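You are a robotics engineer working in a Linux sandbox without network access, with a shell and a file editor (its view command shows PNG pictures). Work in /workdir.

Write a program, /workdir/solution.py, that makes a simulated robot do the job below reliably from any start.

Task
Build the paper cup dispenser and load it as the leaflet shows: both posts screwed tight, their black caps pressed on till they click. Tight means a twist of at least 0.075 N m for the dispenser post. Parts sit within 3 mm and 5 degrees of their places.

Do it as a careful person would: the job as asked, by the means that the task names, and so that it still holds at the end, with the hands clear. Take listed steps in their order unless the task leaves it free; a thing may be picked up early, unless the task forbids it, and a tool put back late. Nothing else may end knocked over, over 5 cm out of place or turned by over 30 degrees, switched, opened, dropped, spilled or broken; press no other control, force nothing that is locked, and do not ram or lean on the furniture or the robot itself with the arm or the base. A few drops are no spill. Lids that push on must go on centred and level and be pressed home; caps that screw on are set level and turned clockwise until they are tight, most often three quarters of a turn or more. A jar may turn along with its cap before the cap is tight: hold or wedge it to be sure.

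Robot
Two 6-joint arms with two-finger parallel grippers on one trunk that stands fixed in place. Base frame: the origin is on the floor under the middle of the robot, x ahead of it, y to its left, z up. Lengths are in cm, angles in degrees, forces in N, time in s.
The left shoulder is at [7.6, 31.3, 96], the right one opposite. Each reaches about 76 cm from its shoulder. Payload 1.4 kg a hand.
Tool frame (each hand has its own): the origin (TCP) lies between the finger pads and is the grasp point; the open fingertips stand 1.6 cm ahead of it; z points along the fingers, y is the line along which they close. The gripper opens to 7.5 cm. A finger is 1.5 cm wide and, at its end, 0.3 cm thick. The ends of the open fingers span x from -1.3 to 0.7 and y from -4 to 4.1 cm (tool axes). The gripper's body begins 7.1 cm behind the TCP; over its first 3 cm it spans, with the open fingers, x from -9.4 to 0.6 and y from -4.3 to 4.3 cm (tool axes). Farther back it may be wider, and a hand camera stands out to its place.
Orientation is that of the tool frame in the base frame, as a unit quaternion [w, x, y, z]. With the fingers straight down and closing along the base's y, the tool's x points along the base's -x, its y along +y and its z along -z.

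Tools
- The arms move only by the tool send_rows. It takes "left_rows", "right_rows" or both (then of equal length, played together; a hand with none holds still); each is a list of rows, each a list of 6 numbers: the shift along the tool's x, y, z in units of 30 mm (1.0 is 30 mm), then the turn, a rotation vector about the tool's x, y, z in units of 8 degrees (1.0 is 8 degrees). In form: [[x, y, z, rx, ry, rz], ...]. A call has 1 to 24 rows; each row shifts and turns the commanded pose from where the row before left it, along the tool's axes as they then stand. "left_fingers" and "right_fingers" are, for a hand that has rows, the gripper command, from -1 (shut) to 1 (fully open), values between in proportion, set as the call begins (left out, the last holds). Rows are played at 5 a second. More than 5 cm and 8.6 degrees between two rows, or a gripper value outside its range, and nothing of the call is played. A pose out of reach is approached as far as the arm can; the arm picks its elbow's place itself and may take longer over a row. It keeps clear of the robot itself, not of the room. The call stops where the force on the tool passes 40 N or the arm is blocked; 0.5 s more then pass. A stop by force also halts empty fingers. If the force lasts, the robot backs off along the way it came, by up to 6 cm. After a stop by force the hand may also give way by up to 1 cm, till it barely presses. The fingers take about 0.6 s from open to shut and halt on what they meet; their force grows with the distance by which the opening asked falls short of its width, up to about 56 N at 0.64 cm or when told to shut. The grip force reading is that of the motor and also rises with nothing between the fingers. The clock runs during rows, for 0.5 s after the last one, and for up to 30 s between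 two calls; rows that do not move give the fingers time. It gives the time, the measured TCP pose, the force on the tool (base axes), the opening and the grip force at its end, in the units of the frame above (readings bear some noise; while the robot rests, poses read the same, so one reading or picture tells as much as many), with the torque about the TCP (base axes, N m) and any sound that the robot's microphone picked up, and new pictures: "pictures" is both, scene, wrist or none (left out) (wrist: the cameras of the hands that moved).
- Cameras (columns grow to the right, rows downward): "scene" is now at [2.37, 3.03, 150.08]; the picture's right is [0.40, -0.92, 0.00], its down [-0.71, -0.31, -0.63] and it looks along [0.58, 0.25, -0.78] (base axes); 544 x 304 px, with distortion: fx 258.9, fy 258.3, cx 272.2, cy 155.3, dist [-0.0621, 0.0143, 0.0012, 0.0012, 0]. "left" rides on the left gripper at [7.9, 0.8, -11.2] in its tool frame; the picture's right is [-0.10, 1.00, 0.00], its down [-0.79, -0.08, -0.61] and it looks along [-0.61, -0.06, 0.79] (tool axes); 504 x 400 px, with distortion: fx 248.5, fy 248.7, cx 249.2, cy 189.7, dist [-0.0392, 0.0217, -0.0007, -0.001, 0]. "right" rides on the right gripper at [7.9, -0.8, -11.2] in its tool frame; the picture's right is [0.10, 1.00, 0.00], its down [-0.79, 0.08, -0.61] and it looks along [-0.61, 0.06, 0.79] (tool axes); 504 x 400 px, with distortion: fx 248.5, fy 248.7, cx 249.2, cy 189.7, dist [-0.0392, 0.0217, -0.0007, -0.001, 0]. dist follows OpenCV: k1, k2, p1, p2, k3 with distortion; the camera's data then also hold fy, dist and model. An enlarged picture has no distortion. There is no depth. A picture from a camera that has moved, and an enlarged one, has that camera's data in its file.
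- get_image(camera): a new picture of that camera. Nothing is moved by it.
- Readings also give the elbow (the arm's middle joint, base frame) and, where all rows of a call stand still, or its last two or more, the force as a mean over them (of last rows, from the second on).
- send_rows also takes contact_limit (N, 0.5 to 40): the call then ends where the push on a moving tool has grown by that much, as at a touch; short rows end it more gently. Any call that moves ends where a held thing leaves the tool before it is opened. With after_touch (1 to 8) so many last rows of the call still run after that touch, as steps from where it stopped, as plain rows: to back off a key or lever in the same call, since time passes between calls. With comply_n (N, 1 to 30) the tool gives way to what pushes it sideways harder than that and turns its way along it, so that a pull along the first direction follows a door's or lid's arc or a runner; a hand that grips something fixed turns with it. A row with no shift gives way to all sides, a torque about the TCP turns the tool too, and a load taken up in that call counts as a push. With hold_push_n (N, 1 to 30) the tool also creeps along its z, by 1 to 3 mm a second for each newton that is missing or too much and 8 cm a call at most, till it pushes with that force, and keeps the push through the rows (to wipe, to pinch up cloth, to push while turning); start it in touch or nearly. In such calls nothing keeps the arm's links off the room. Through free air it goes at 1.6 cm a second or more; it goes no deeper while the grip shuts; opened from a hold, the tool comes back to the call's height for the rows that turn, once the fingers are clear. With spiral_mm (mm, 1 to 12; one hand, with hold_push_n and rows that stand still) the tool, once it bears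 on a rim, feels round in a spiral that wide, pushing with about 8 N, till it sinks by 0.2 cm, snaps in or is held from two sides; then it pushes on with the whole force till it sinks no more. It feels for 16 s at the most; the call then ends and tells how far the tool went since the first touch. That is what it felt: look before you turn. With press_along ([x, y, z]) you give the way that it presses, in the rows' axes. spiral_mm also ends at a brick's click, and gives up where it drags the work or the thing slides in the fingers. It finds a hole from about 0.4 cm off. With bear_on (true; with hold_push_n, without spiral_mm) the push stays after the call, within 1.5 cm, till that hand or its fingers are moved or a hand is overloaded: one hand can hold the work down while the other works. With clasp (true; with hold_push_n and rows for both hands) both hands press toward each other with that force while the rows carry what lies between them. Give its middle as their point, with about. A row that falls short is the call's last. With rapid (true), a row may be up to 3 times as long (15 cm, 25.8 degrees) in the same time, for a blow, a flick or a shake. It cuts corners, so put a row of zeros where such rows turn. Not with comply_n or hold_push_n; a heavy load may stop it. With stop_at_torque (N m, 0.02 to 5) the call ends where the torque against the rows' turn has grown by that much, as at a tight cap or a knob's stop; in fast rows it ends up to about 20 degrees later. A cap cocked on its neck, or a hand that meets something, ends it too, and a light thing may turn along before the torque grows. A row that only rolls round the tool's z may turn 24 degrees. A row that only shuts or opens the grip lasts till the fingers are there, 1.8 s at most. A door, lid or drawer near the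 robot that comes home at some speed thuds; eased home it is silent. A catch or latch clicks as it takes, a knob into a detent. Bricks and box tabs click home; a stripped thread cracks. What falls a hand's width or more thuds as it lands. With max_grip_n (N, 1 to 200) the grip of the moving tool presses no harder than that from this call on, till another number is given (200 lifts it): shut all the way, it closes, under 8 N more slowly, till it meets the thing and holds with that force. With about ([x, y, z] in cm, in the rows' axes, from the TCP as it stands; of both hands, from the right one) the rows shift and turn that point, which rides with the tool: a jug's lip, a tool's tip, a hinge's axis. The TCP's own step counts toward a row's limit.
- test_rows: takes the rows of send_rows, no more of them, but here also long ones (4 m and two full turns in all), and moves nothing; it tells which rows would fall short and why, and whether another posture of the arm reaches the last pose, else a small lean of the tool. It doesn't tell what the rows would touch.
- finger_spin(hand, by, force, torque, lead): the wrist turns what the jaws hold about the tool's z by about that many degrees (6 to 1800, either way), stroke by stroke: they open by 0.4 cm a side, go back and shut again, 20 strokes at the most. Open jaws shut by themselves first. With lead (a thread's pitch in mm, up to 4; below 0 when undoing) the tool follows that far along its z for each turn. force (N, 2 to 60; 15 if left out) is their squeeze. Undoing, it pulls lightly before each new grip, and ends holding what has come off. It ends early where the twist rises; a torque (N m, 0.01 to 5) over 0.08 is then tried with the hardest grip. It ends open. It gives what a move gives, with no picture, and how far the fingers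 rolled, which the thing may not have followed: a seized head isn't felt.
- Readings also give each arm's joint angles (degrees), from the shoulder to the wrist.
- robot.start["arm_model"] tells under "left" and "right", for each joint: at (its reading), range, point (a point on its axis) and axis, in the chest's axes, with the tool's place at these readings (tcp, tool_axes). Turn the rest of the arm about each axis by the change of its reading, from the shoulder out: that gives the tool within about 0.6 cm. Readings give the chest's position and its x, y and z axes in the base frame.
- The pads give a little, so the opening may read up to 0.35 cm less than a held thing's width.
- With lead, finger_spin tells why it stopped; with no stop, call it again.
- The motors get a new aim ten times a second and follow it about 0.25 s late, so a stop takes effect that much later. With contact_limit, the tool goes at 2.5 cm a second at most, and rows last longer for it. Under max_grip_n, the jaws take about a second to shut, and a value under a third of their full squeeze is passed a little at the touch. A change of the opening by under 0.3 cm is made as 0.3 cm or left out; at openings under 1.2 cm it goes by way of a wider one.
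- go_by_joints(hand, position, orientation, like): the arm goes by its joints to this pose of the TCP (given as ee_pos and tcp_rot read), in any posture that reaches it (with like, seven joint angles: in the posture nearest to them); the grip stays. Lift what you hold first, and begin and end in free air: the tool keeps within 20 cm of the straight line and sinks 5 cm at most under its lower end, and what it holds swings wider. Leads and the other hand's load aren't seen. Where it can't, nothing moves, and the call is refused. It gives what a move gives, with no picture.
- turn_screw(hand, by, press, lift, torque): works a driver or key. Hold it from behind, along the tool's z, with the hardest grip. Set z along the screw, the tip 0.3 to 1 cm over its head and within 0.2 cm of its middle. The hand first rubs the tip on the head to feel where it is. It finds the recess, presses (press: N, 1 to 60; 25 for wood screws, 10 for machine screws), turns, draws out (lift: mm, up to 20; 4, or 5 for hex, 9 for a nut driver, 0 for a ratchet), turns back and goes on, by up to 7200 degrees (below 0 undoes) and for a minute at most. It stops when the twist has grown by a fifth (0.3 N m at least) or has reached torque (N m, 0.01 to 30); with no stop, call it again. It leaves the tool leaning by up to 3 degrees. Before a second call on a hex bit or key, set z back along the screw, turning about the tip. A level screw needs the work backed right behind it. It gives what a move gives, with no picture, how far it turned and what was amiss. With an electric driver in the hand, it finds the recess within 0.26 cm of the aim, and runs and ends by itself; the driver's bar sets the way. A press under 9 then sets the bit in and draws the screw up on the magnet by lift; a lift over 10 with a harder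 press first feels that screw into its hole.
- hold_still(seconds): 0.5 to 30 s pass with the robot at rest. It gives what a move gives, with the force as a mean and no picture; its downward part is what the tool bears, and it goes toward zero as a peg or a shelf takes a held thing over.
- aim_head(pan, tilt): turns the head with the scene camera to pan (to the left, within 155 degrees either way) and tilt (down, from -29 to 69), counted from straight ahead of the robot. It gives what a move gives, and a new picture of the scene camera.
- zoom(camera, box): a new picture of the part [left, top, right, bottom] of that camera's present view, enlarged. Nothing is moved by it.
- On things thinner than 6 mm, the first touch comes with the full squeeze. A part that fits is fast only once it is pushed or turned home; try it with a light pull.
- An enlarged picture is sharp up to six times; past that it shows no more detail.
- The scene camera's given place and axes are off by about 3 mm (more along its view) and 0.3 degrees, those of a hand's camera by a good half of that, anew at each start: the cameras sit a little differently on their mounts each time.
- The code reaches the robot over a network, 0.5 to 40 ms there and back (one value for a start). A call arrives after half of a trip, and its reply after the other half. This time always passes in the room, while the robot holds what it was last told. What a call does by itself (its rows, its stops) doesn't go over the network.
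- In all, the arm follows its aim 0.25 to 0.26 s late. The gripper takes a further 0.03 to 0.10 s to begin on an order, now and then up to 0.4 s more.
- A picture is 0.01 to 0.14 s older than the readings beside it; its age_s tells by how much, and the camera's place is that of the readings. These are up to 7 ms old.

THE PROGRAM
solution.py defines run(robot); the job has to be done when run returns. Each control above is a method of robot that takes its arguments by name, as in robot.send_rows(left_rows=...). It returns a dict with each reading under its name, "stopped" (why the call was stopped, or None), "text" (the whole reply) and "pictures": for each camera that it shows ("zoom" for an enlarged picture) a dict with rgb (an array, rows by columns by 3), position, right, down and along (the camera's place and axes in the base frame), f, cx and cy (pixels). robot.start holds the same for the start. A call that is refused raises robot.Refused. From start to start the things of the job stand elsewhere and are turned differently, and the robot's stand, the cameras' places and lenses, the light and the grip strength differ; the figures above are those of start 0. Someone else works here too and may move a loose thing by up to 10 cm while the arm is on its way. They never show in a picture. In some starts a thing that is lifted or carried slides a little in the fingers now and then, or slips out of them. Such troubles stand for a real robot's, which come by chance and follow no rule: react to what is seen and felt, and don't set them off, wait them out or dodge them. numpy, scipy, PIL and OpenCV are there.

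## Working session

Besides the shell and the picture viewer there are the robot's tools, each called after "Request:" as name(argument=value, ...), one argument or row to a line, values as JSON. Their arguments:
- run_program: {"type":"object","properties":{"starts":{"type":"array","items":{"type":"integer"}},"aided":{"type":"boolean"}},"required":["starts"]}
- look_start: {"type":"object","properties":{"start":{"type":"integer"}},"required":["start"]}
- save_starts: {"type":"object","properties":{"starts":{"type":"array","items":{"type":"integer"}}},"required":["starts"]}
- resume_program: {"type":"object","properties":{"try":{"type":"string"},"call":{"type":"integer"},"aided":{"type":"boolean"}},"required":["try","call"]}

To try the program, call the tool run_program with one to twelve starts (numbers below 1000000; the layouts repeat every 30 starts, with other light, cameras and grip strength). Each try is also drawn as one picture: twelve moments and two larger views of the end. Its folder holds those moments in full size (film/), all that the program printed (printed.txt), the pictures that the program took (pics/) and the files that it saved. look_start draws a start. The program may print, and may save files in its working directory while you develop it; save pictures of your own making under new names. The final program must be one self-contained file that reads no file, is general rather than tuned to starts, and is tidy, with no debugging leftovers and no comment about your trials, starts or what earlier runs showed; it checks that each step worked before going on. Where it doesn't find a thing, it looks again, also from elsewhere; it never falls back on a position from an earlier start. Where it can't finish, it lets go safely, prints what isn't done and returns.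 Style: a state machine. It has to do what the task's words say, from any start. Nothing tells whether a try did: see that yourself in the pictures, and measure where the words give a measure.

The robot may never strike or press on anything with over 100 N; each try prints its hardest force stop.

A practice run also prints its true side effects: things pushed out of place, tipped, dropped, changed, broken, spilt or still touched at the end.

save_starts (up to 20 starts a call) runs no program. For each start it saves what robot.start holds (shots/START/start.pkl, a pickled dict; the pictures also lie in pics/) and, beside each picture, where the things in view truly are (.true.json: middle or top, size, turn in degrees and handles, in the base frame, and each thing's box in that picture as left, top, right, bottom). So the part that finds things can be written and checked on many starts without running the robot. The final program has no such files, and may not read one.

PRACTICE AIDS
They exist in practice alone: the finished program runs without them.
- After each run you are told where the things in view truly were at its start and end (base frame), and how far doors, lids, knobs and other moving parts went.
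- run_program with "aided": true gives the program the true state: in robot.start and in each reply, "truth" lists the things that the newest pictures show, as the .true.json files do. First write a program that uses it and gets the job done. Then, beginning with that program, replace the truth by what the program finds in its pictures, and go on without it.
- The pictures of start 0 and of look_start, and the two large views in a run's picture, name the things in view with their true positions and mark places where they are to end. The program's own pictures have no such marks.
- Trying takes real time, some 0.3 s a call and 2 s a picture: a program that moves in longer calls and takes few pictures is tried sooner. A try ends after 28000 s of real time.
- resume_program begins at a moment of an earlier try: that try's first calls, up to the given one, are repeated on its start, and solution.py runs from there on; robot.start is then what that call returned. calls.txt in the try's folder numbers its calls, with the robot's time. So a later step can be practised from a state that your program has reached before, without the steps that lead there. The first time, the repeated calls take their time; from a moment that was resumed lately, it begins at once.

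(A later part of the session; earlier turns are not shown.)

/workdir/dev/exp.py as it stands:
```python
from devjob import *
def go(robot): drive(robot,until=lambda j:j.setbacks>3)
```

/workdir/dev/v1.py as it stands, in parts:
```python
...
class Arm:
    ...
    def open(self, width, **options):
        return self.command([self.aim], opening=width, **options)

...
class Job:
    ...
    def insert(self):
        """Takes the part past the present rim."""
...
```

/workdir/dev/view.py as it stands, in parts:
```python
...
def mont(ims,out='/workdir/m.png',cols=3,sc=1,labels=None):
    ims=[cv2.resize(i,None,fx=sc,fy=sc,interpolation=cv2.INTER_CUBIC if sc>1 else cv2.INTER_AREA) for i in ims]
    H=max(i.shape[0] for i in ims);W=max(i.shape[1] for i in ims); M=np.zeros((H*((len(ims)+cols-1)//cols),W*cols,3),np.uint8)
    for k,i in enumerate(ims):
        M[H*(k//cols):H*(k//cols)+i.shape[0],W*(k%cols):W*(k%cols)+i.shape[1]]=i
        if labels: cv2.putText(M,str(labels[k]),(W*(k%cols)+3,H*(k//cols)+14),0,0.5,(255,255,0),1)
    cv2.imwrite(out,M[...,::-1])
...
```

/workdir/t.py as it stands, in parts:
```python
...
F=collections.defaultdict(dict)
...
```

Request:
run_program(
  starts=[301,307,308,312,317,322,326,327],
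  aided=false,
)

```text
start 301: the program ran to its end; ended at 1079 s after 886 calls; force stops 0; side effects: none; picture: runs/030_start301/film.png
truly, at the start (base frame, cm): dispenser foot middle [49.8, 6.5, 74.1], turned -107.0 degrees; blue ring plate middle [39.5, 36.4, 75.0], turned 4.0 degrees; rubber collar middle [43.3, 25.6, 74.9], turned -86.0 degrees; clear dispenser tube middle [53.8, 25.6, 78.8], turned 138.0 degrees; white ring plate middle [44.3, -24.0, 75.0], turned 0.0 degrees; tasting cup stack middle [61.2, -10.8, 79.4], turned -171.0 degrees; dispenser lid middle [45.2, -12.0, 75.2], turned -113.0 degrees; dispenser post middle [52.9, 38.9, 83.1], turned -86.0 degrees; dispenser post middle [57.8, -25.5, 83.1], turned -90.0 degrees; post cap middle [33.9, 27.6, 74.8], turned -72.0 degrees; post cap middle [33.4, -14.7, 74.0], turned 92.0 degrees; second dispenser parts board middle [48.3, -18.5, 73.9], turned -90.0 degrees; first dispenser parts board middle [43.9, 31.2, 73.9], turned -86.0 degrees
truly, at the end (base frame, cm): dispenser foot middle [49.8, 6.4, 74.1], turned -106.0 degrees; blue ring plate middle [49.8, 6.4, 81.8], turned -106.0 degrees; rubber collar middle [49.8, 6.4, 82.5], turned -125.0 degrees; clear dispenser tube middle [49.8, 6.4, 87.6], turned 122.0 degrees; white ring plate middle [49.8, 6.4, 91.0], turned 74.0 degrees; tasting cup stack middle [49.8, 6.5, 84.0], turned -156.0 degrees; dispenser lid middle [49.9, 6.4, 93.3], turned -87.0 degrees; dispenser post middle [51.3, 11.4, 83.5], turned -121.0 degrees; dispenser post middle [48.3, 1.4, 83.5], turned -65.0 degrees; post cap middle [51.3, 11.4, 92.4], turned -87.0 degrees; post cap middle [48.3, 1.4, 92.4], turned 137.0 degrees; first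 dispenser parts board middle [43.9, 31.2, 73.9], turned -86.0 degrees; second dispenser parts board middle [48.3, -18.5, 73.9], turned -90.0 degrees
Setback: the left arm did not get there.
Setback: the cap is not where it was.
The dispenser is built and loaded.

start 307: the program ran to its end; ended at 1033 s after 837 calls; force stops 0; side effects: none; picture: runs/030_start307/film.png
truly, at the start (base frame, cm): dispenser foot middle [48.3, 5.6, 74.1], turned -116.0 degrees; blue ring plate middle [44.3, 37.0, 75.0], turned 0.0 degrees; rubber collar middle [47.3, 26.0, 74.9], turned -90.0 degrees; clear dispenser tube middle [71.0, 27.2, 78.0], turned 133.0 degrees; white ring plate middle [41.6, -23.5, 75.0], turned -4.0 degrees; tasting cup stack middle [54.1, -10.4, 79.4], turned -98.0 degrees; dispenser lid middle [46.8, -14.8, 75.2], turned 178.0 degrees; dispenser post middle [57.8, 38.5, 83.1], turned -90.0 degrees; dispenser post middle [54.9, -25.9, 83.1], turned -94.0 degrees; post cap middle [36.4, 22.0, 74.8], turned -155.0 degrees; post cap middle [38.9, -8.0, 74.8], turned 98.0 degrees; second dispenser parts board middle [45.9, -18.3, 73.9], turned -94.0 degrees; first dispenser parts board middle [48.3, 31.5, 73.9], turned -90.0 degrees
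truly, at the end (base frame, cm): dispenser foot middle [48.4, 5.6, 74.1], turned -116.0 degrees; blue ring plate middle [48.4, 5.6, 81.8], turned -116.0 degrees; rubber collar middle [48.4, 5.6, 82.5], turned -131.0 degrees; clear dispenser tube middle [48.5, 5.6, 87.6], turned 108.0 degrees; white ring plate middle [48.4, 5.6, 91.0], turned 64.0 degrees; tasting cup stack middle [48.4, 5.6, 84.0], turned -94.0 degrees; dispenser lid middle [48.5, 5.7, 93.3], turned -158.0 degrees; dispenser post middle [50.6, 10.3, 83.5], turned -126.0 degrees; dispenser post middle [46.1, 0.9, 83.5], turned -59.0 degrees; post cap middle [50.6, 10.3, 92.4], turned 178.0 degrees; post cap middle [46.1, 0.9, 92.4], turned 92.0 degrees; first dispenser parts board middle [48.3, 31.5, 73.9], turned -90.0 degrees; second dispenser parts board middle [45.9, -18.3, 73.9], turned -94.0 degrees
The dispenser is built and loaded.

start 308: the program ran to its end; ended at 739 s after 555 calls; force stops 0; side effects: none; picture: runs/030_start308/film.png
truly, at the start (base frame, cm): dispenser foot middle [52.8, 2.0, 74.1], turned -69.0 degrees; blue ring plate middle [49.2, 31.2, 75.0], turned 0.0 degrees; rubber collar middle [50.0, 21.2, 74.9], turned 26.0 degrees; clear dispenser tube middle [70.8, 11.8, 75.7], turned 50.0 degrees; white ring plate middle [49.3, -29.0, 75.0], turned 0.0 degrees; tasting cup stack middle [63.0, -16.6, 79.4], turned 118.0 degrees; dispenser lid middle [52.3, -18.0, 75.2], turned -90.0 degrees; dispenser post middle [62.7, 32.7, 83.1], turned -90.0 degrees; dispenser post middle [62.8, -30.5, 83.1], turned -90.0 degrees; post cap middle [38.0, 17.0, 73.8], turned 82.0 degrees; post cap middle [38.2, -18.6, 73.8], turned -94.0 degrees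; first dispenser parts board middle [53.2, 25.7, 73.9], turned -90.0 degrees
truly, at the end (base frame, cm): dispenser foot middle [42.2, -8.3, 74.5], turned 117.0 degrees; blue ring plate middle [49.2, 31.2, 75.0], turned 0.0 degrees; rubber collar middle [50.0, 21.2, 74.9], turned 26.0 degrees; clear dispenser tube middle [70.8, 11.8, 75.7], turned 50.0 degrees; white ring plate middle [47.1, -38.5, 73.8], turned -8.0 degrees; tasting cup stack middle [65.5, -19.4, 79.4], turned 113.0 degrees; dispenser lid middle [52.5, -35.4, 75.2], turned 28.0 degrees; dispenser post middle [44.4, -12.5, 84.1], turned 63.0 degrees; dispenser post middle [39.7, -3.2, 83.7], turned -157.0 degrees; post cap middle [38.0, 17.0, 73.8], turned 82.0 degrees; post cap middle [42.1, 0.9, 73.8], turned 101.0 degrees; first dispenser parts board middle [53.2, 25.7, 73.9], turned -90.0 degrees; second dispenser parts board middle [55.2, -25.4, 73.9], turned -95.0 degrees
Setback: the post does not sit right.
Setback: the post has slid in the fingers.
Setback: the post has slid in the fingers.
Setback: a move was stopped in row 23 (right hand): the arm was blocked.
Setback: the foot is not where it was.
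Setback: a move was stopped in row 12 (right hand): the arm was blocked.
Setback: a move was stopped in row 10 (right hand): the arm was blocked.
Setback: the post has slid in the fingers.
Setback: a move was stopped in row 18 (right hand): the arm was blocked.
Not done: right post screwed tight, blue plate put on, collar put in, tube put in, white plate put on, left cap pressed on, right cap pressed on, cups loaded, lid pressed home.

start 312: the program ran to its end; ended at 1073 s after 855 calls; force stops 0; side effects: none; picture: runs/030_start312/film.png
truly, at the start (base frame, cm): dispenser foot middle [52.2, 6.6, 74.1], turned -106.0 degrees; blue ring plate middle [47.5, 36.1, 75.0], turned -1.0 degrees; rubber collar middle [50.3, 25.1, 74.9], turned -91.0 degrees; clear dispenser tube middle [70.6, 27.3, 78.0], turned -128.0 degrees; white ring plate middle [49.3, -24.0, 75.0], turned 0.0 degrees; tasting cup stack middle [65.1, -9.7, 79.4], turned -4.0 degrees; dispenser lid middle [52.3, -13.0, 75.2], turned -90.0 degrees; dispenser post middle [61.1, 37.3, 83.1], turned -91.0 degrees; dispenser post middle [62.8, -25.5, 83.1], turned -90.0 degrees; post cap middle [43.0, 29.7, 74.8], turned -139.0 degrees; post cap middle [40.9, -14.0, 74.8], turned 165.0 degrees; second dispenser parts board middle [53.3, -18.5, 73.9], turned -90.0 degrees; first dispenser parts board middle [51.4, 30.5, 73.9], turned -91.0 degrees
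truly, at the end (base frame, cm): dispenser foot middle [52.3, 6.6, 74.1], turned -106.0 degrees; blue ring plate middle [52.3, 6.7, 81.8], turned -106.0 degrees; rubber collar middle [52.3, 6.6, 82.5], turned -122.0 degrees; clear dispenser tube middle [52.2, 6.6, 87.6], turned -144.0 degrees; white ring plate middle [52.3, 6.6, 91.0], turned 74.0 degrees; tasting cup stack middle [52.2, 6.6, 84.0], turned 15.0 degrees; dispenser lid middle [52.3, 6.5, 93.3], turned -77.0 degrees; dispenser post middle [53.7, 11.6, 83.5], turned -118.0 degrees; dispenser post middle [50.8, 1.6, 83.5], turned -57.0 degrees; post cap middle [53.7, 11.6, 92.4], turned -154.0 degrees; post cap middle [50.8, 1.6, 92.4], turned 178.0 degrees; first dispenser parts board middle [51.4, 30.5, 73.9], turned -91.0 degrees
The dispenser is built and loaded.

start 317: the program ran to its end; ended at 954 s after 796 calls; force stops 0; side effects: none; picture: runs/030_start317/film.png
truly, at the start (base frame, cm): dispenser foot middle [41.6, 3.4, 74.1], turned -76.0 degrees; blue ring plate middle [39.3, 32.0, 75.0], turned 0.0 degrees; rubber collar middle [41.0, 23.2, 74.9], turned -14.0 degrees; clear dispenser tube middle [62.0, 24.4, 78.0], turned -81.0 degrees; white ring plate middle [39.3, -29.0, 75.0], turned 0.0 degrees; tasting cup stack middle [52.4, -14.2, 79.4], turned -136.0 degrees; dispenser lid middle [42.3, -18.0, 75.2], turned -90.0 degrees; dispenser post middle [52.8, 33.5, 83.1], turned -90.0 degrees; dispenser post middle [52.8, -30.5, 83.1], turned -90.0 degrees; post cap middle [32.4, 11.1, 74.0], turned 177.0 degrees; post cap middle [39.8, -10.4, 74.0], turned -138.0 degrees; first dispenser parts board middle [43.3, 26.5, 73.9], turned -90.0 degrees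; second dispenser parts board middle [43.3, -23.5, 73.9], turned -90.0 degrees
truly, at the end (base frame, cm): dispenser foot middle [41.7, 3.4, 74.1], turned -76.0 degrees; blue ring plate middle [41.7, 3.4, 81.8], turned -76.0 degrees; rubber collar middle [41.7, 3.5, 82.5], turned -35.0 degrees; clear dispenser tube middle [41.7, 3.4, 87.6], turned -106.0 degrees; white ring plate middle [41.7, 3.4, 91.0], turned 104.0 degrees; tasting cup stack middle [41.7, 3.4, 84.0], turned -110.0 degrees; dispenser lid middle [41.7, 3.5, 93.3], turned -65.0 degrees; dispenser post middle [40.4, 8.5, 83.5], turned -121.0 degrees; dispenser post middle [42.9, -1.6, 83.5], turned -51.0 degrees; post cap middle [40.4, 8.5, 92.4], turned 161.0 degrees; post cap middle [42.9, -1.6, 92.4], turned -121.0 degrees; first dispenser parts board middle [43.3, 26.5, 73.9], turned -90.0 degrees; second dispenser parts board middle [43.3, -23.5, 73.9], turned -90.0 degrees
The dispenser is built and loaded.

start 322: the program ran to its end; ended at 1047 s after 863 calls; force stops 0; side effects: none; picture: runs/030_start322/film.png
truly, at the start (base frame, cm): dispenser foot middle [50.0, 1.6, 74.1], turned -103.0 degrees; blue ring plate middle [44.3, 32.0, 75.0], turned 0.0 degrees; rubber collar middle [47.3, 21.0, 74.9], turned -90.0 degrees; clear dispenser tube middle [58.3, 16.4, 78.8], turned -5.0 degrees; white ring plate middle [44.3, -29.0, 75.0], turned 0.0 degrees; tasting cup stack middle [71.0, -26.1, 78.6], turned -177.0 degrees; dispenser lid middle [50.1, -18.2, 75.2], turned 9.0 degrees; dispenser post middle [57.8, 33.5, 83.1], turned -90.0 degrees; dispenser post middle [57.8, -30.5, 83.1], turned -90.0 degrees; post cap middle [44.9, 14.5, 74.0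], turned 123.0 degrees; post cap middle [40.3, -8.8, 74.0], turned -31.0 degrees; second dispenser parts board middle [48.3, -23.5, 73.9], turned -90.0 degrees; first dispenser parts board middle [48.3, 26.5, 73.9], turned -90.0 degrees
truly, at the end (base frame, cm): dispenser foot middle [50.0, 1.6, 74.1], turned -103.0 degrees; blue ring plate middle [50.0, 1.6, 81.8], turned -103.0 degrees; rubber collar middle [50.0, 1.7, 82.5], turned -121.0 degrees; clear dispenser tube middle [50.0, 1.7, 87.6], turned -18.0 degrees; white ring plate middle [50.0, 1.7, 91.0], turned 77.0 degrees; tasting cup stack middle [50.0, 1.7, 84.0], turned -133.0 degrees; dispenser lid middle [50.1, 1.7, 93.3], turned 36.0 degrees; dispenser post middle [51.2, 6.7, 83.5], turned -111.0 degrees; dispenser post middle [48.8, -3.4, 83.5], turned -65.0 degrees; post cap middle [51.2, 6.7, 92.4], turned -170.0 degrees; post cap middle [48.8, -3.4, 92.4], turned -15.0 degrees; first dispenser parts board middle [48.3, 26.5, 73.9], turned -90.0 degrees; second dispenser parts board middle [48.3, -23.5, 73.9], turned -90.0 degrees
The dispenser is built and loaded.

start 326: the program ran to its end; ended at 1007 s after 802 calls; force stops 0; side effects: none; picture: runs/030_start326/film.png
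truly, at the start (base frame, cm): dispenser foot middle [44.5, 14.6, 74.1], turned -82.0 degrees; blue ring plate middle [39.3, 47.0, 75.0], turned 0.0 degrees; rubber collar middle [42.3, 36.0, 74.9], turned -90.0 degrees; clear dispenser tube middle [65.6, 42.0, 78.0], turned 134.0 degrees; white ring plate middle [39.3, -14.0, 75.0], turned 0.0 degrees; tasting cup stack middle [51.6, -9.0, 79.4], turned 164.0 degrees; dispenser lid middle [42.3, -3.0, 75.2], turned -90.0 degrees; dispenser post middle [52.8, 48.5, 83.1], turned -90.0 degrees; dispenser post middle [52.8, -15.5, 83.1], turned -90.0 degrees; post cap middle [33.9, 38.4, 74.8], turned 53.0 degrees; post cap middle [28.6, -6.7, 74.0], turned 148.0 degrees; second dispenser parts board middle [43.3, -8.5, 73.9], turned -90.0 degrees; first dispenser parts board middle [43.3, 41.5, 73.9], turned -90.0 degrees
truly, at the end (base frame, cm): dispenser foot middle [44.5, 14.6, 74.1], turned -82.0 degrees; blue ring plate middle [44.6, 14.6, 81.8], turned -82.0 degrees; rubber collar middle [44.6, 14.6, 82.5], turned -113.0 degrees; clear dispenser tube middle [44.6, 14.6, 87.6], turned 72.0 degrees; white ring plate middle [44.5, 14.6, 91.0], turned -82.0 degrees; tasting cup stack middle [44.5, 14.6, 84.0], turned -178.0 degrees; dispenser lid middle [44.5, 14.6, 93.3], turned -73.0 degrees; dispenser post middle [43.8, 19.8, 83.5], turned -122.0 degrees; dispenser post middle [45.3, 9.5, 83.5], turned -61.0 degrees; post cap middle [43.8, 19.8, 92.4], turned 21.0 degrees; post cap middle [45.3, 9.5, 92.4], turned -124.0 degrees; first dispenser parts board middle [43.3, 41.5, 73.9], turned -90.0 degrees
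The dispenser is built and loaded.

start 327: the program ran to its end; ended at 973 s after 760 calls; force stops 0; side effects: cups high is still touched; picture: runs/030_start327/film.png
truly, at the start (base frame, cm): dispenser foot middle [51.4, -5.9, 74.1], turned -85.0 degrees; blue ring plate middle [49.3, 27.0, 75.0], turned 0.0 degrees; rubber collar middle [52.3, 16.0, 74.9], turned -90.0 degrees; clear dispenser tube middle [72.1, 12.0, 78.0], turned -115.0 degrees; white ring plate middle [49.3, -34.0, 75.0], turned 0.0 degrees; tasting cup stack middle [66.4, -22.4, 79.4], turned -141.0 degrees; dispenser lid middle [49.2, -24.8, 75.2], turned -38.0 degrees; dispenser post middle [62.8, 28.5, 83.1], turned -90.0 degrees; dispenser post middle [62.8, -35.5, 83.1], turned -90.0 degrees; post cap middle [41.3, 6.6, 74.0], turned 67.0 degrees; post cap middle [41.1, -13.5, 74.0], turned 80.0 degrees; first dispenser parts board middle [53.3, 21.5, 73.9], turned -90.0 degrees; second dispenser parts board middle [53.3, -28.5, 73.9], turned -90.0 degrees
truly, at the end (base frame, cm): dispenser foot middle [51.4, -5.9, 74.1], turned -85.0 degrees; blue ring plate middle [51.5, -5.8, 81.8], turned -85.0 degrees; rubber collar middle [51.5, -5.8, 82.5], turned -114.0 degrees; clear dispenser tube middle [51.5, -5.8, 87.6], turned -170.0 degrees; white ring plate middle [53.0, -11.3, 98.4], turned 97.0 degrees; tasting cup stack middle [66.4, -22.4, 79.4], turned -141.0 degrees; dispenser lid middle [49.2, -24.8, 75.2], turned -38.0 degrees; dispenser post middle [51.0, -0.7, 83.5], turned -122.0 degrees; dispenser post middle [51.9, -11.0, 83.5], turned -54.0 degrees; post cap middle [41.3, 6.6, 74.0], turned 67.0 degrees; post cap middle [41.1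, -13.5, 74.0], turned 80.0 degrees; second dispenser parts board middle [53.3, -28.5, 73.9], turned -90.0 degrees; first dispenser parts board middle [53.3, 21.5, 73.9], turned -90.0 degrees; dispenser leaflet middle [87.6, -4.6, 86.3], turned -90.0 degrees
Setback: the collar is not where it was.
Setback: the white plate is not in the fingers.
Setback: the white plate has slid in the fingers.
Setback: the white plate has slid in the fingers.
Setback: the white plate has slid in the fingers.
Setback: a move was stopped in row 19 (right hand): the arm was blocked.
Setback: the white plate has slid in the fingers.
Setback: no way to put the white plate down.
Setback: the white plate has slid in the fingers.
Setback: the white plate has slid in the fingers.
Setback: no free way for the right arm.
Setback: no free way for the right arm.
Not done: white plate put on, left cap pressed on, right cap pressed on, cups loaded, lid pressed home.
```

View /workdir/runs/030_start308/film.png

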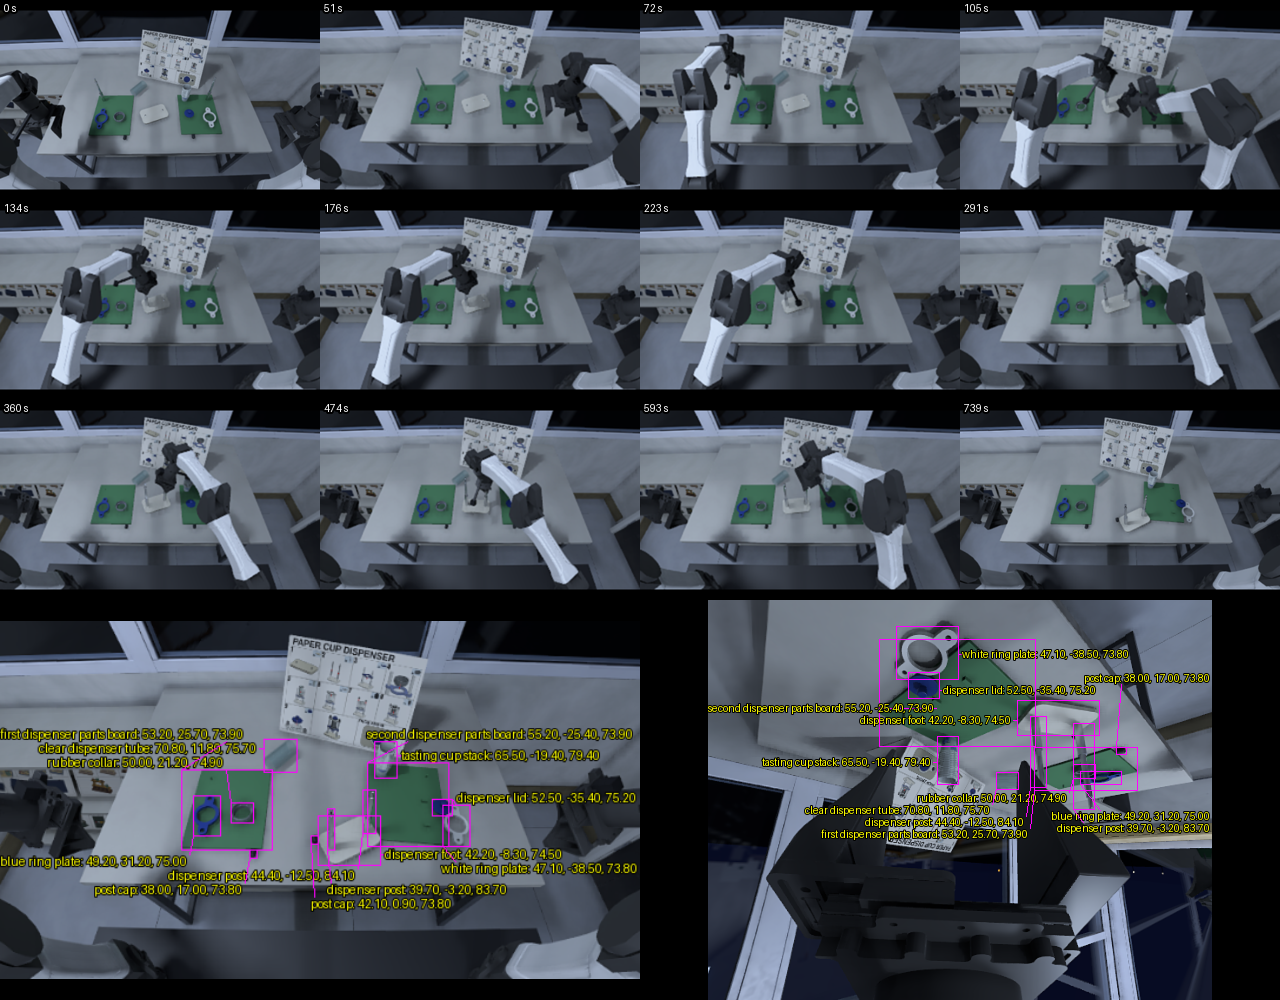

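View /workdir/runs/030_start327/film.png

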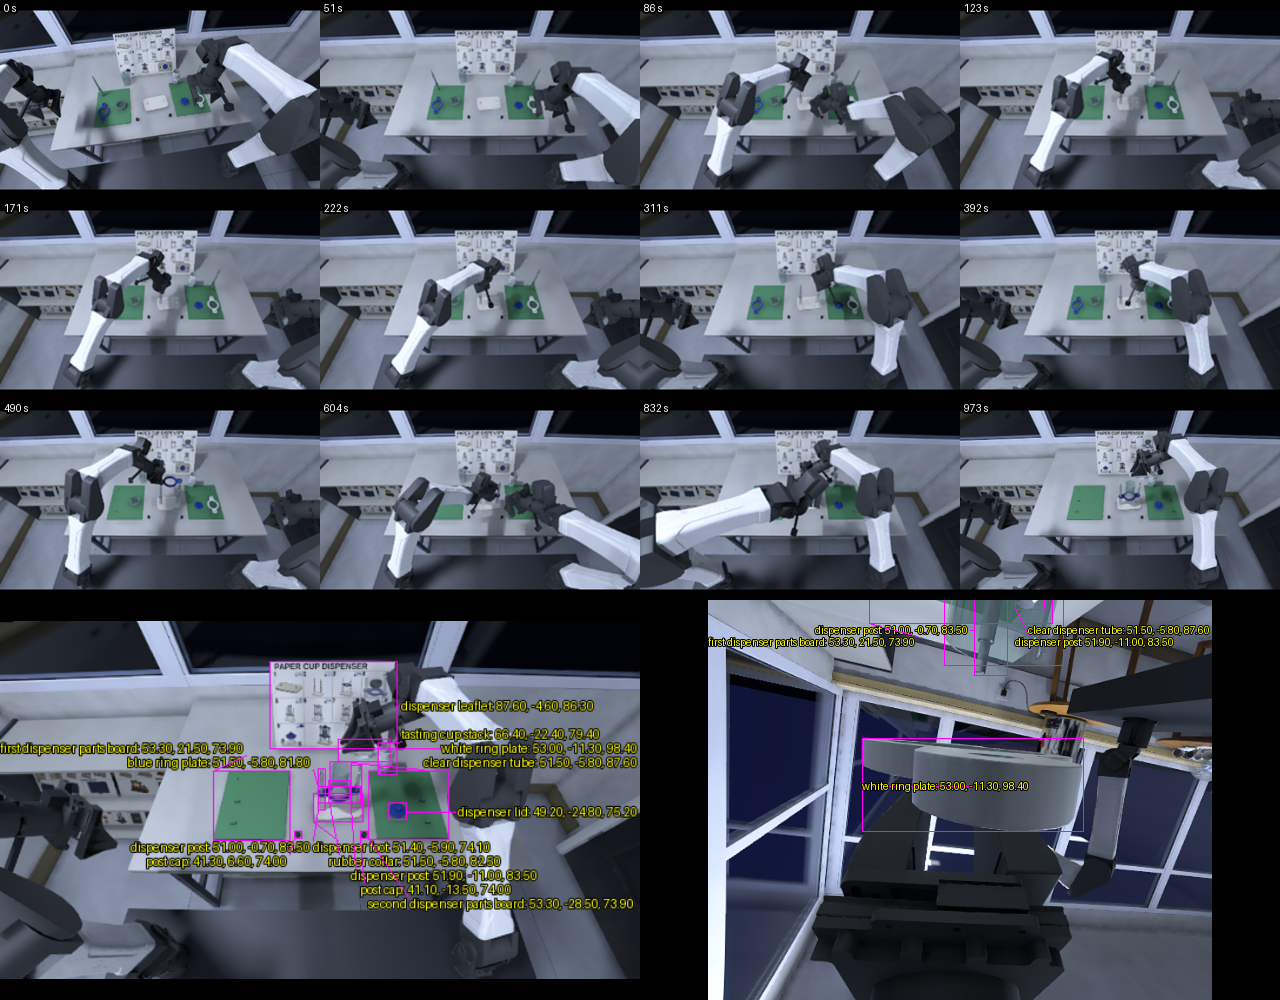

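```bash
cd /workdir; ls runs/030_start308 runs/030_start308/film; ls runs/030_start308/pics | head -8; sed -n 1,6p runs/030_start308/calls.txt | cut -c1-300; sed -n 100,104p runs/030_start308/calls.txt | cut -c1-400; cat runs/030_start308/pics/$(ls runs/030_start308/pics | grep zoom.json | head -1)
```

```text
runs/030_start308:
calls.txt
film
film.png
pics
printed.txt
solution.py

runs/030_start308/film:
00_0s.png
01_51s.png
02_72s.png
03_105s.png
04_134s.png
05_176s.png
06_223s.png
07_291s.png
08_360s.png
09_474s.png
10_593s.png
11_739s.png
000_left.json
000_left.png
000_right.json
000_right.png
000_scene.json
000_scene.png
001_scene.json
001_scene.png
1 1.1 s aim_head
2 3.0 s send_rows
3 5.0 s send_rows
4 5.0 s zoom
5 5.1 s zoom
6 5.1 s zoom
100 121.6 s send_rows
101 125.8 s send_rows
102 126.7 s send_rows
103 127.6 s send_rows
104 134.4 s send_rows
{"position": [2.5, 0.01, 149.43], "right": [0.0015, -1.0, 0.0], "down": [-0.8292, -0.0013, -0.5589], "along": [0.5589, 0.0008, -0.8292], "f": 252.4, "cx": 273.4, "cy": 157.5, "age_s": 0.025}
```

```bash
cd /workdir; awk '{printf "%s:%s%s ", $1,$2,substr($4,1,1)}' runs/030_start308/calls.txt | fold -w 4000 | tr ' ' '\n' | sed -n 150,330p | tr '\n' ' '; echo; ls runs/030_start308/pics | grep png | wc -l; cat dev/view.py
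```

```text
150:280.8z 151:281.9s 152:281.9z 153:282.9s 154:283.9s 155:285.6s 156:287.1s 157:287.1z 158:291.0s 159:291.1z 160:291.4z 161:291.4z 162:291.8z 163:291.8z 164:296.6s 165:296.6z 166:296.7z 167:296.8z 168:298.1s 169:298.1z 170:298.2z 171:299.3s 172:300.2s 173:301.2s 174:302.2s 175:303.2s 176:304.2s 177:304.3z 178:304.3z 179:305.4s 180:306.4s 181:307.3s 182:308.2s 183:309.2s 184:310.1s 185:311.1s 186:312.0s 187:313.1s 188:314.0s 189:315.0s 190:315.9s 191:315.9z 192:316.0z 193:320.6s 194:324.4s 195:328.5s 196:329.5s 197:330.6s 198:335.6s 199:339.7s 200:340.7s 201:341.6s 202:345.6s 203:348.4s 204:349.5s 205:355.2s 206:359.4s 207:360.3s 208:361.4s 209:365.8s 210:368.8s 211:369.7s 212:370.7s 213:376.4s 214:380.8s 215:381.7s 216:382.8s 217:384.6s 218:385.9s 219:388.0s 220:389.8s 221:390.7s 222:391.7s 223:396.8s 224:401.2s 225:402.1s 226:405.6s 227:407.7s 228:408.7s 229:409.6s 230:415.0s 231:419.3s 232:420.3s 233:421.4s 234:423.2s 235:424.4s 236:425.3s 237:427.4s 238:428.7s 239:429.6s 240:431.5s 241:432.8s 242:433.8s 243:434.9s 244:436.8s 245:438.1s 246:439.1s 247:440.0s 248:445.8s 249:450.2s 250:451.2s 251:452.1s 252:459.1s 253:463.4s 254:464.6s 255:465.5s 256:474.0s 257:478.5s 258:479.5s 259:480.6s 260:486.0s 261:490.4s 262:491.4s 263:492.3s 264:497.9s 265:502.2s 266:503.2s 267:504.1s 268:509.4s 269:512.6s 270:513.5s 271:514.5s 272:519.4s 273:523.8s 274:524.8s 275:525.8s 276:532.5s 277:536.9s 278:537.9s 279:538.8s 280:544.7s 281:545.6s 282:547.0s 283:547.0z 284:547.0z 285:547.1z 286:551.3s 287:551.4z 288:551.4z 289:551.4z 290:555.3s 291:555.4z 292:555.4z 293:555.4z 294:559.4s 295:563.4s 296:564.5s 297:564.6z 298:564.6z 299:564.6z 300:564.7z 301:564.7z 302:564.8z 303:566.1z 304:566.1z 305:566.1z 306:566.2z 307:566.2z 308:566.2z 309:566.3z 310:566.3z 311:566.4z 312:566.5z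 313:566.5z 314:566.5z 315:566.6z 316:566.6z 317:566.7z 318:566.7z 319:566.8z 320:586.3z 321:586.3z 322:586.4z 323:588.8s 324:593.0s 325:593.0z 326:593.1z 327:594.4s 328:594.5z 329:595.8s 330:596.7s 
319
import sys,pickle,glob,cv2,numpy as np
def load(run): return pickle.load(open(glob.glob(f'/workdir/runs/{int(run):03d}_*/log.pkl')[0],'rb'))
def pics(L,pred=lambda t:True):
    return [(i,e['tag'],p) for i,e in enumerate(L['log']) for c,p in e['reply'].get('pictures',{}).items() if pred(e['tag'])]
def mont(ims,out='/workdir/m.png',cols=3,sc=1,labels=None):
    ims=[cv2.resize(i,None,fx=sc,fy=sc,interpolation=cv2.INTER_CUBIC if sc>1 else cv2.INTER_AREA) for i in ims]
    H=max(i.shape[0] for i in ims);W=max(i.shape[1] for i in ims); M=np.zeros((H*((len(ims)+cols-1)//cols),W*cols,3),np.uint8)
    for k,i in enumerate(ims):
        M[H*(k//cols):H*(k//cols)+i.shape[0],W*(k%cols):W*(k%cols)+i.shape[1]]=i
        if labels: cv2.putText(M,str(labels[k]),(W*(k%cols)+3,H*(k//cols)+14),0,0.5,(255,255,0),1)
    cv2.imwrite(out,M[...,::-1])
def plot(series,size=(400,280),title='',lines=False,equal=False):
    W,H=size; im=np.full((H,W,3),255,np.uint8); cols=[(200,0,0),(0,0,220),(0,150,0),(200,120,0),(150,0,150),(0,150,150),(0,0,0)]
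    A=np.vstack([np.c_[x,y] for x,y in series]); lo,hi=A.min(0),A.max(0); sp=np.maximum(hi-lo,1e-6)
    if equal: s=max(sp[0]/W,sp[1]/H); mid=(lo+hi)/2; sp=np.array([W,H])*s; lo=mid-sp/2; hi=mid+sp/2
    lo=lo-0.06*sp; sp=sp*1.12; P=lambda x,y:(int((x-lo[0])/sp[0]*W),int(H-(y-lo[1])/sp[1]*H))
    for ax in (0,1):
        st=10**np.floor(np.log10(sp[ax]/3)); st*=5 if sp[ax]/st>18 else 2 if sp[ax]/st>8 else 1
        for v in np.arange(np.ceil(lo[ax]/st),(lo[ax]+sp[ax])/st)*st:
            a,b=(P(v,lo[1]),P(v,lo[1]+sp[1])) if ax==0 else (P(lo[0],v),P(lo[0]+sp[0],v))
            cv2.line(im,a,b,(120,)*3 if abs(v)<1e-9 else (225,)*3); cv2.putText(im,'%g'%round(v,4),(a[0]+2,a[1]-3),0,0.35,(60,60,60))
    for k,(x,y) in enumerate(series):
        p=[P(a,b) for a,b in zip(x,y)]
        for i,u in enumerate(p):
            cv2.circle(im,u,2,cols[k%7],-1)
            if lines and i: cv2.line(im,p[i-1],u,cols[k%7])
    cv2.putText(im,title,(40,14),0,0.45,(0,0,0)); cv2.rectangle(im,(0,0),(W-1,H-1),(0,0,0)); return im
def shots(run,cols=3,sc=1,pat='*'):
    fs=sorted(glob.glob('/workdir/runs/%03d_*/shot%s.[pj][np]g'%(run,pat))); mont([cv2.imread(f)[...,::-1] for f in fs],cols=cols,sc=sc,labels=[f.split('/')[-1][4:-4] for f in fs])
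def show(run,calls,cols=3,sc=1):
    fs=[f for c in calls for f in sorted(glob.glob('/workdir/runs/%s*/shot%04d_*.jpg'%(run,c)))]; mont([cv2.imread(f)[...,::-1] for f in fs],cols=cols,sc=sc,labels=[f.split('/')[-1][4:-4] for f in fs])
if __name__=='__main__': show(sys.argv[1],[int(a) for a in sys.argv[2:]])
```

```bash
cd /workdir; cat > dev/zs.py <<'E'
"""zooms of a run without a log: zs.py RUN calls..."""
import sys; sys.path.insert(0,'/workdir/dev')
from view import *
d=glob.glob('/workdir/runs/%s*'%sys.argv[1])[0]
ns=[int(l.split()[0]) for l in open(d+'/calls.txt') if l.split()[-1]=='zoom']
fs=sorted(glob.glob(d+'/pics/*_zoom.png'),key=lambda f:int(f.split('/')[-1].split('_')[0])); F=dict(zip(ns,fs))
ims=[cv2.imread(F[int(a)] if a.isdigit() else glob.glob(d+'/film/*_%s.png'%a)[0])[...,::-1] for a in sys.argv[2:]]
mont([cv2.resize((255*(i/255.)**0.75).astype(np.uint8),None,fx=480/i.shape[1],fy=480/i.shape[1],interpolation=cv2.INTER_AREA) for i in ims],labels=sys.argv[2:])
E
python dev/zs.py 030_start308 191 192 291s 360s 474s 283 284 285 287 288 289 593s
```

```text
(no output)
```

View /workdir/m.png

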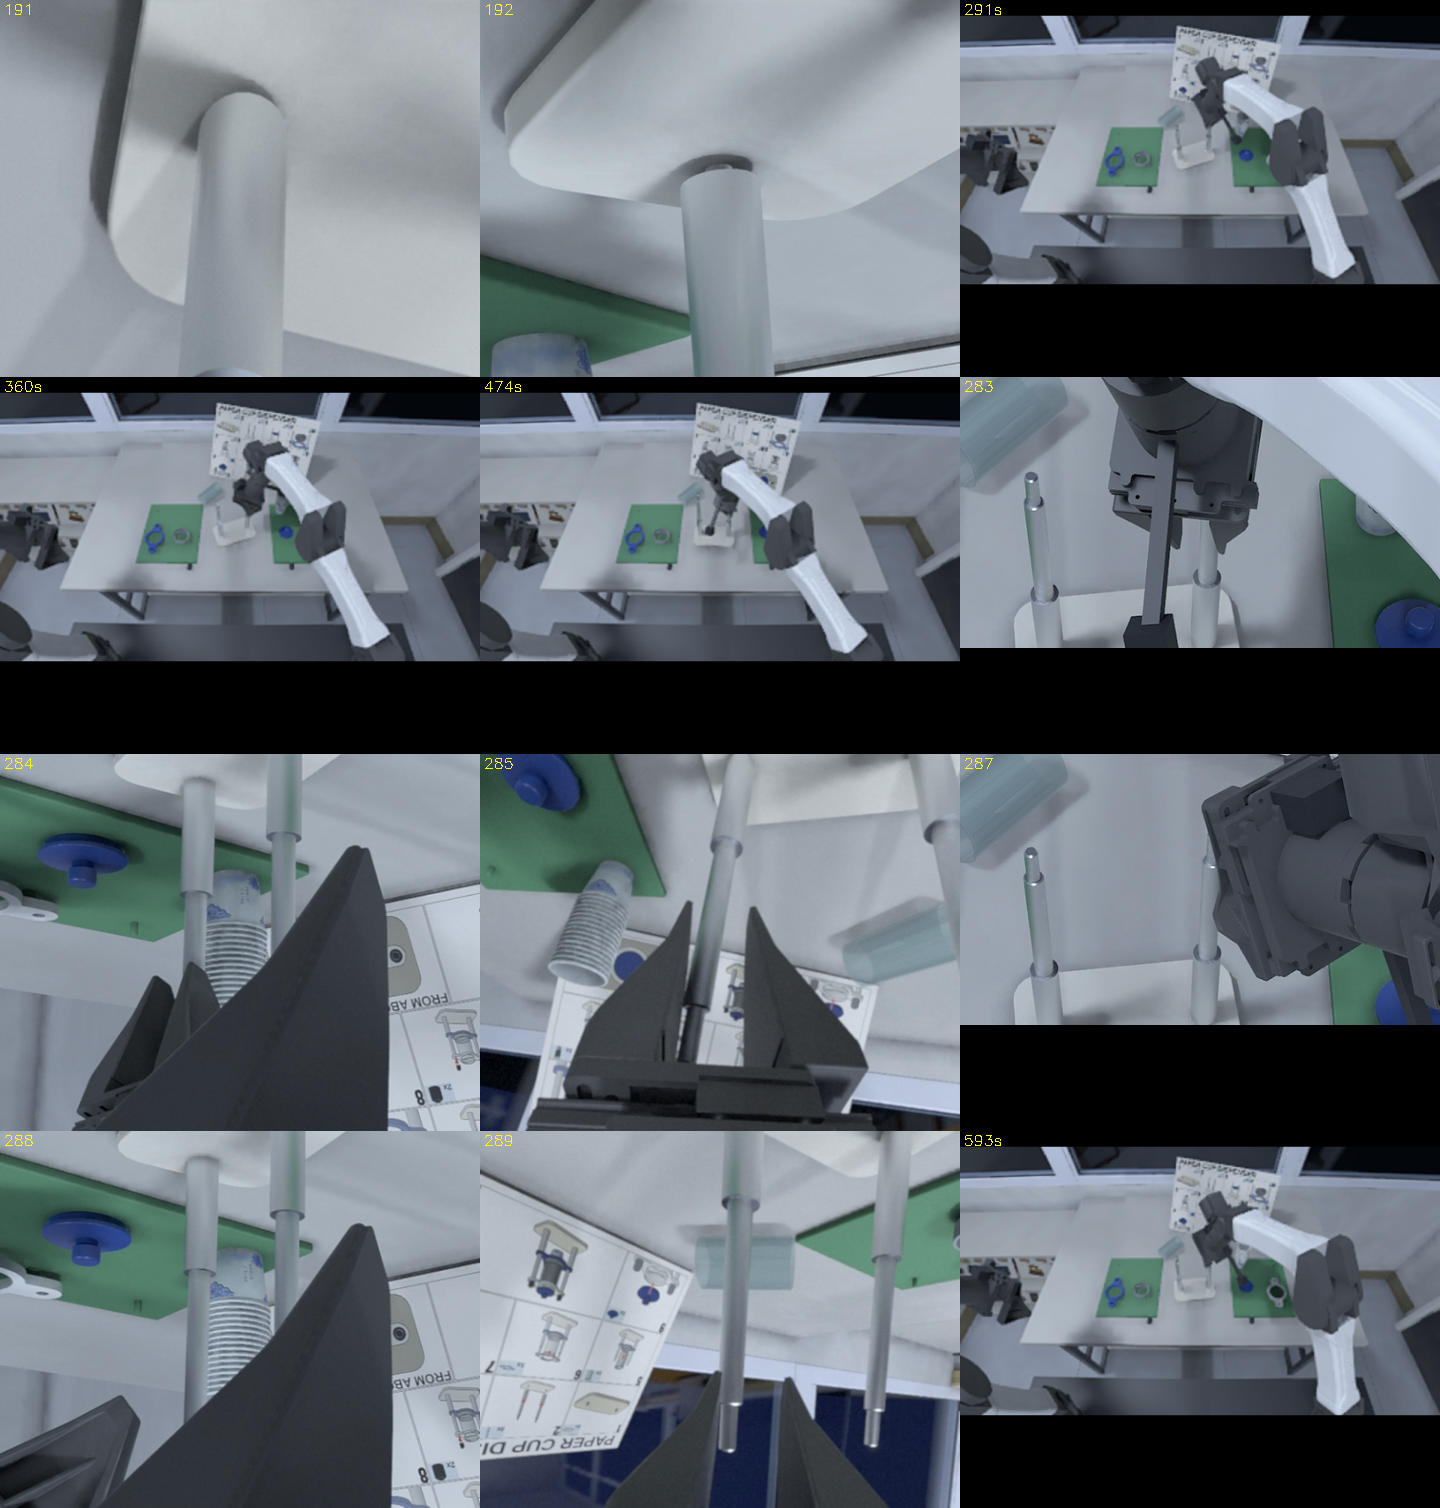

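```bash
cd /workdir; awk '{printf "%s:%s%s ", $1,$2,substr($4,1,1)}' runs/030_start327/calls.txt | tr ' ' '\n' | sed -n 520,700p | tr '\n' ' '
```

```text
520:710.6z 521:710.7z 522:710.7z 523:710.8z 524:710.8z 525:720.1z 526:720.1z 527:720.1z 528:724.0s 529:728.0s 530:728.1z 531:728.1z 532:729.3s 533:729.4z 534:730.4s 535:731.3s 536:732.3s 537:733.3s 538:734.2s 539:735.2s 540:736.1s 541:737.3s 542:737.3z 543:743.0s 544:743.1z 545:743.7z 546:743.8z 547:744.0z 548:744.0z 549:749.4s 550:749.4z 551:749.6z 552:749.6z 553:751.2z 554:757.1s 555:761.7s 556:761.8z 557:761.8z 558:761.8z 559:761.8z 560:761.9z 561:761.9z 562:766.5s 563:766.5z 564:768.1s 565:768.1z 566:772.8s 567:772.8z 568:772.8z 569:772.9z 570:772.9z 571:772.9z 572:773.0z 573:777.9s 574:778.0z 575:778.6z 576:778.7z 577:778.9z 578:779.0z 579:783.9s 580:783.9z 581:784.1z 582:784.1z 583:786.5s 584:786.6z 585:786.6z 586:787.8s 587:788.7s 588:789.6s 589:790.6s 590:791.5s 591:792.5s 592:792.5z 593:792.5z 594:793.7s 595:794.6s 596:795.5s 597:796.5s 598:797.5s 599:798.8s 600:798.8z 601:798.8z 602:800.0s 603:800.9s 604:801.9s 605:802.8s 606:803.7s 607:804.7s 608:805.6s 609:806.5s 610:807.5s 611:808.4s 612:809.4s 613:810.3s 614:811.2s 615:812.2s 616:813.2s 617:814.2s 618:819.3s 619:820.2s 620:825.4s 621:830.5s 622:830.5z 623:830.6z 624:831.7s 625:831.8z 626:833.3s 627:833.4z 628:833.4z 629:834.7s 630:835.8s 631:836.8s 632:837.7s 633:838.6s 634:839.5s 635:839.6z 636:839.6z 637:840.8s 638:841.7s 639:842.7s 640:843.7s 641:844.6s 642:845.5s 643:845.6z 644:845.6z 645:846.9s 646:847.8s 647:848.8s 648:849.7s 649:850.6s 650:851.6s 651:852.5s 652:853.4s 653:854.4s 654:855.3s 655:856.4s 656:857.3s 657:858.2s 658:859.2s 659:860.3s 660:861.2s 661:866.4s 662:871.6s 663:876.8s 664:877.8s 665:877.8z 666:877.9z 667:878.1z 668:878.2z 669:880.4s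 670:880.5z 671:882.2s 672:882.2z 673:882.2z 674:882.4z 675:882.5z 676:884.9s 677:885.8s 678:886.8s 679:887.9s 680:888.8s 681:889.8s 682:889.8z 683:889.8z 684:891.0s 685:891.9s 686:892.9s 687:893.8s 688:894.7s 689:895.7s 690:895.7z 691:895.7z 692:896.9s 693:897.8s 694:898.8s 695:899.7s 696:900.9s 697:901.8s 698:902.7s 699:903.7s 700:904.6s 
```

```bash
cd /workdir; python dev/zs.py 030_start327 531 542 544 548 553 565 574 584 600 622 627 665
```

```text
(no output)
```

View /workdir/m.png

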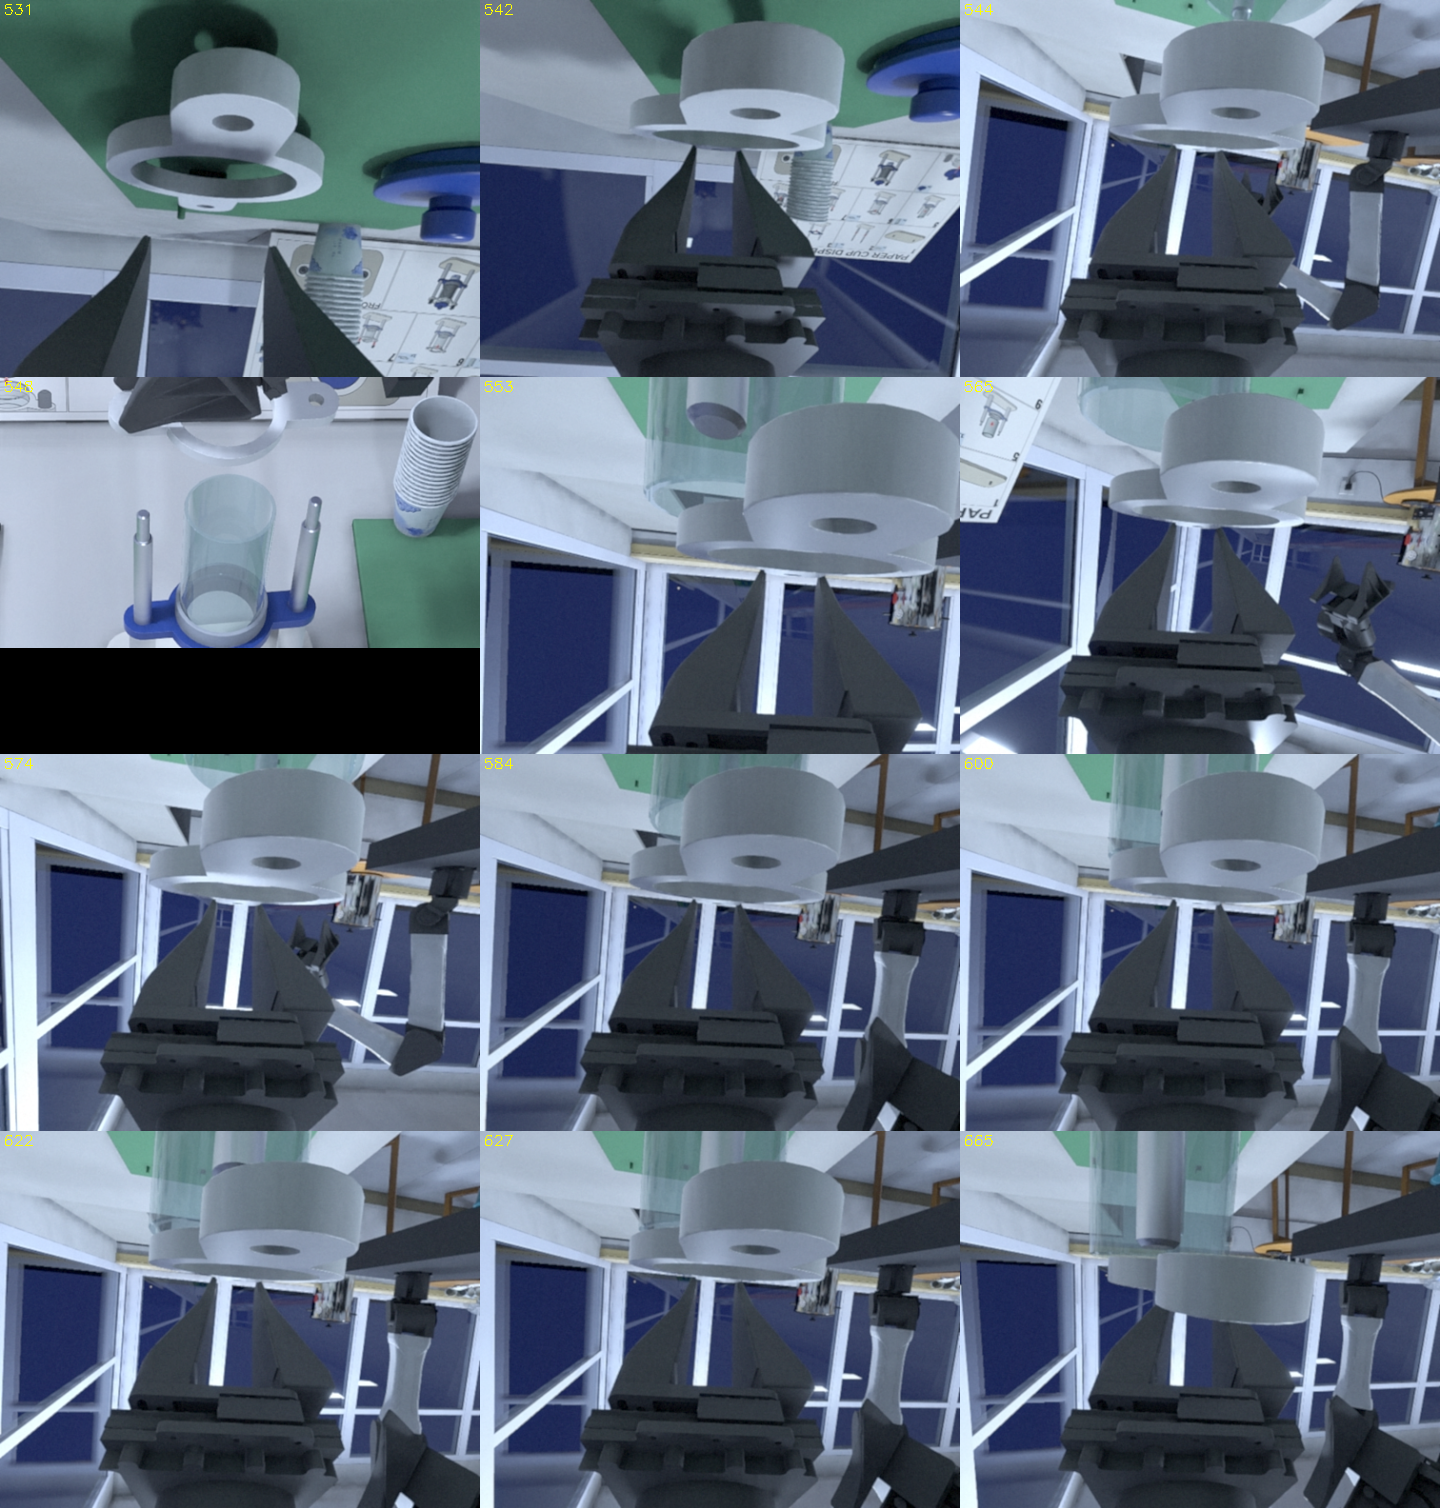

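```bash
cd /workdir; cp dev/driver.py solution.py; cat solution.py
```

```text
import sys; sys.path.insert(0,'/workdir/dev')
from exp import go
def run(robot): go(robot)
```

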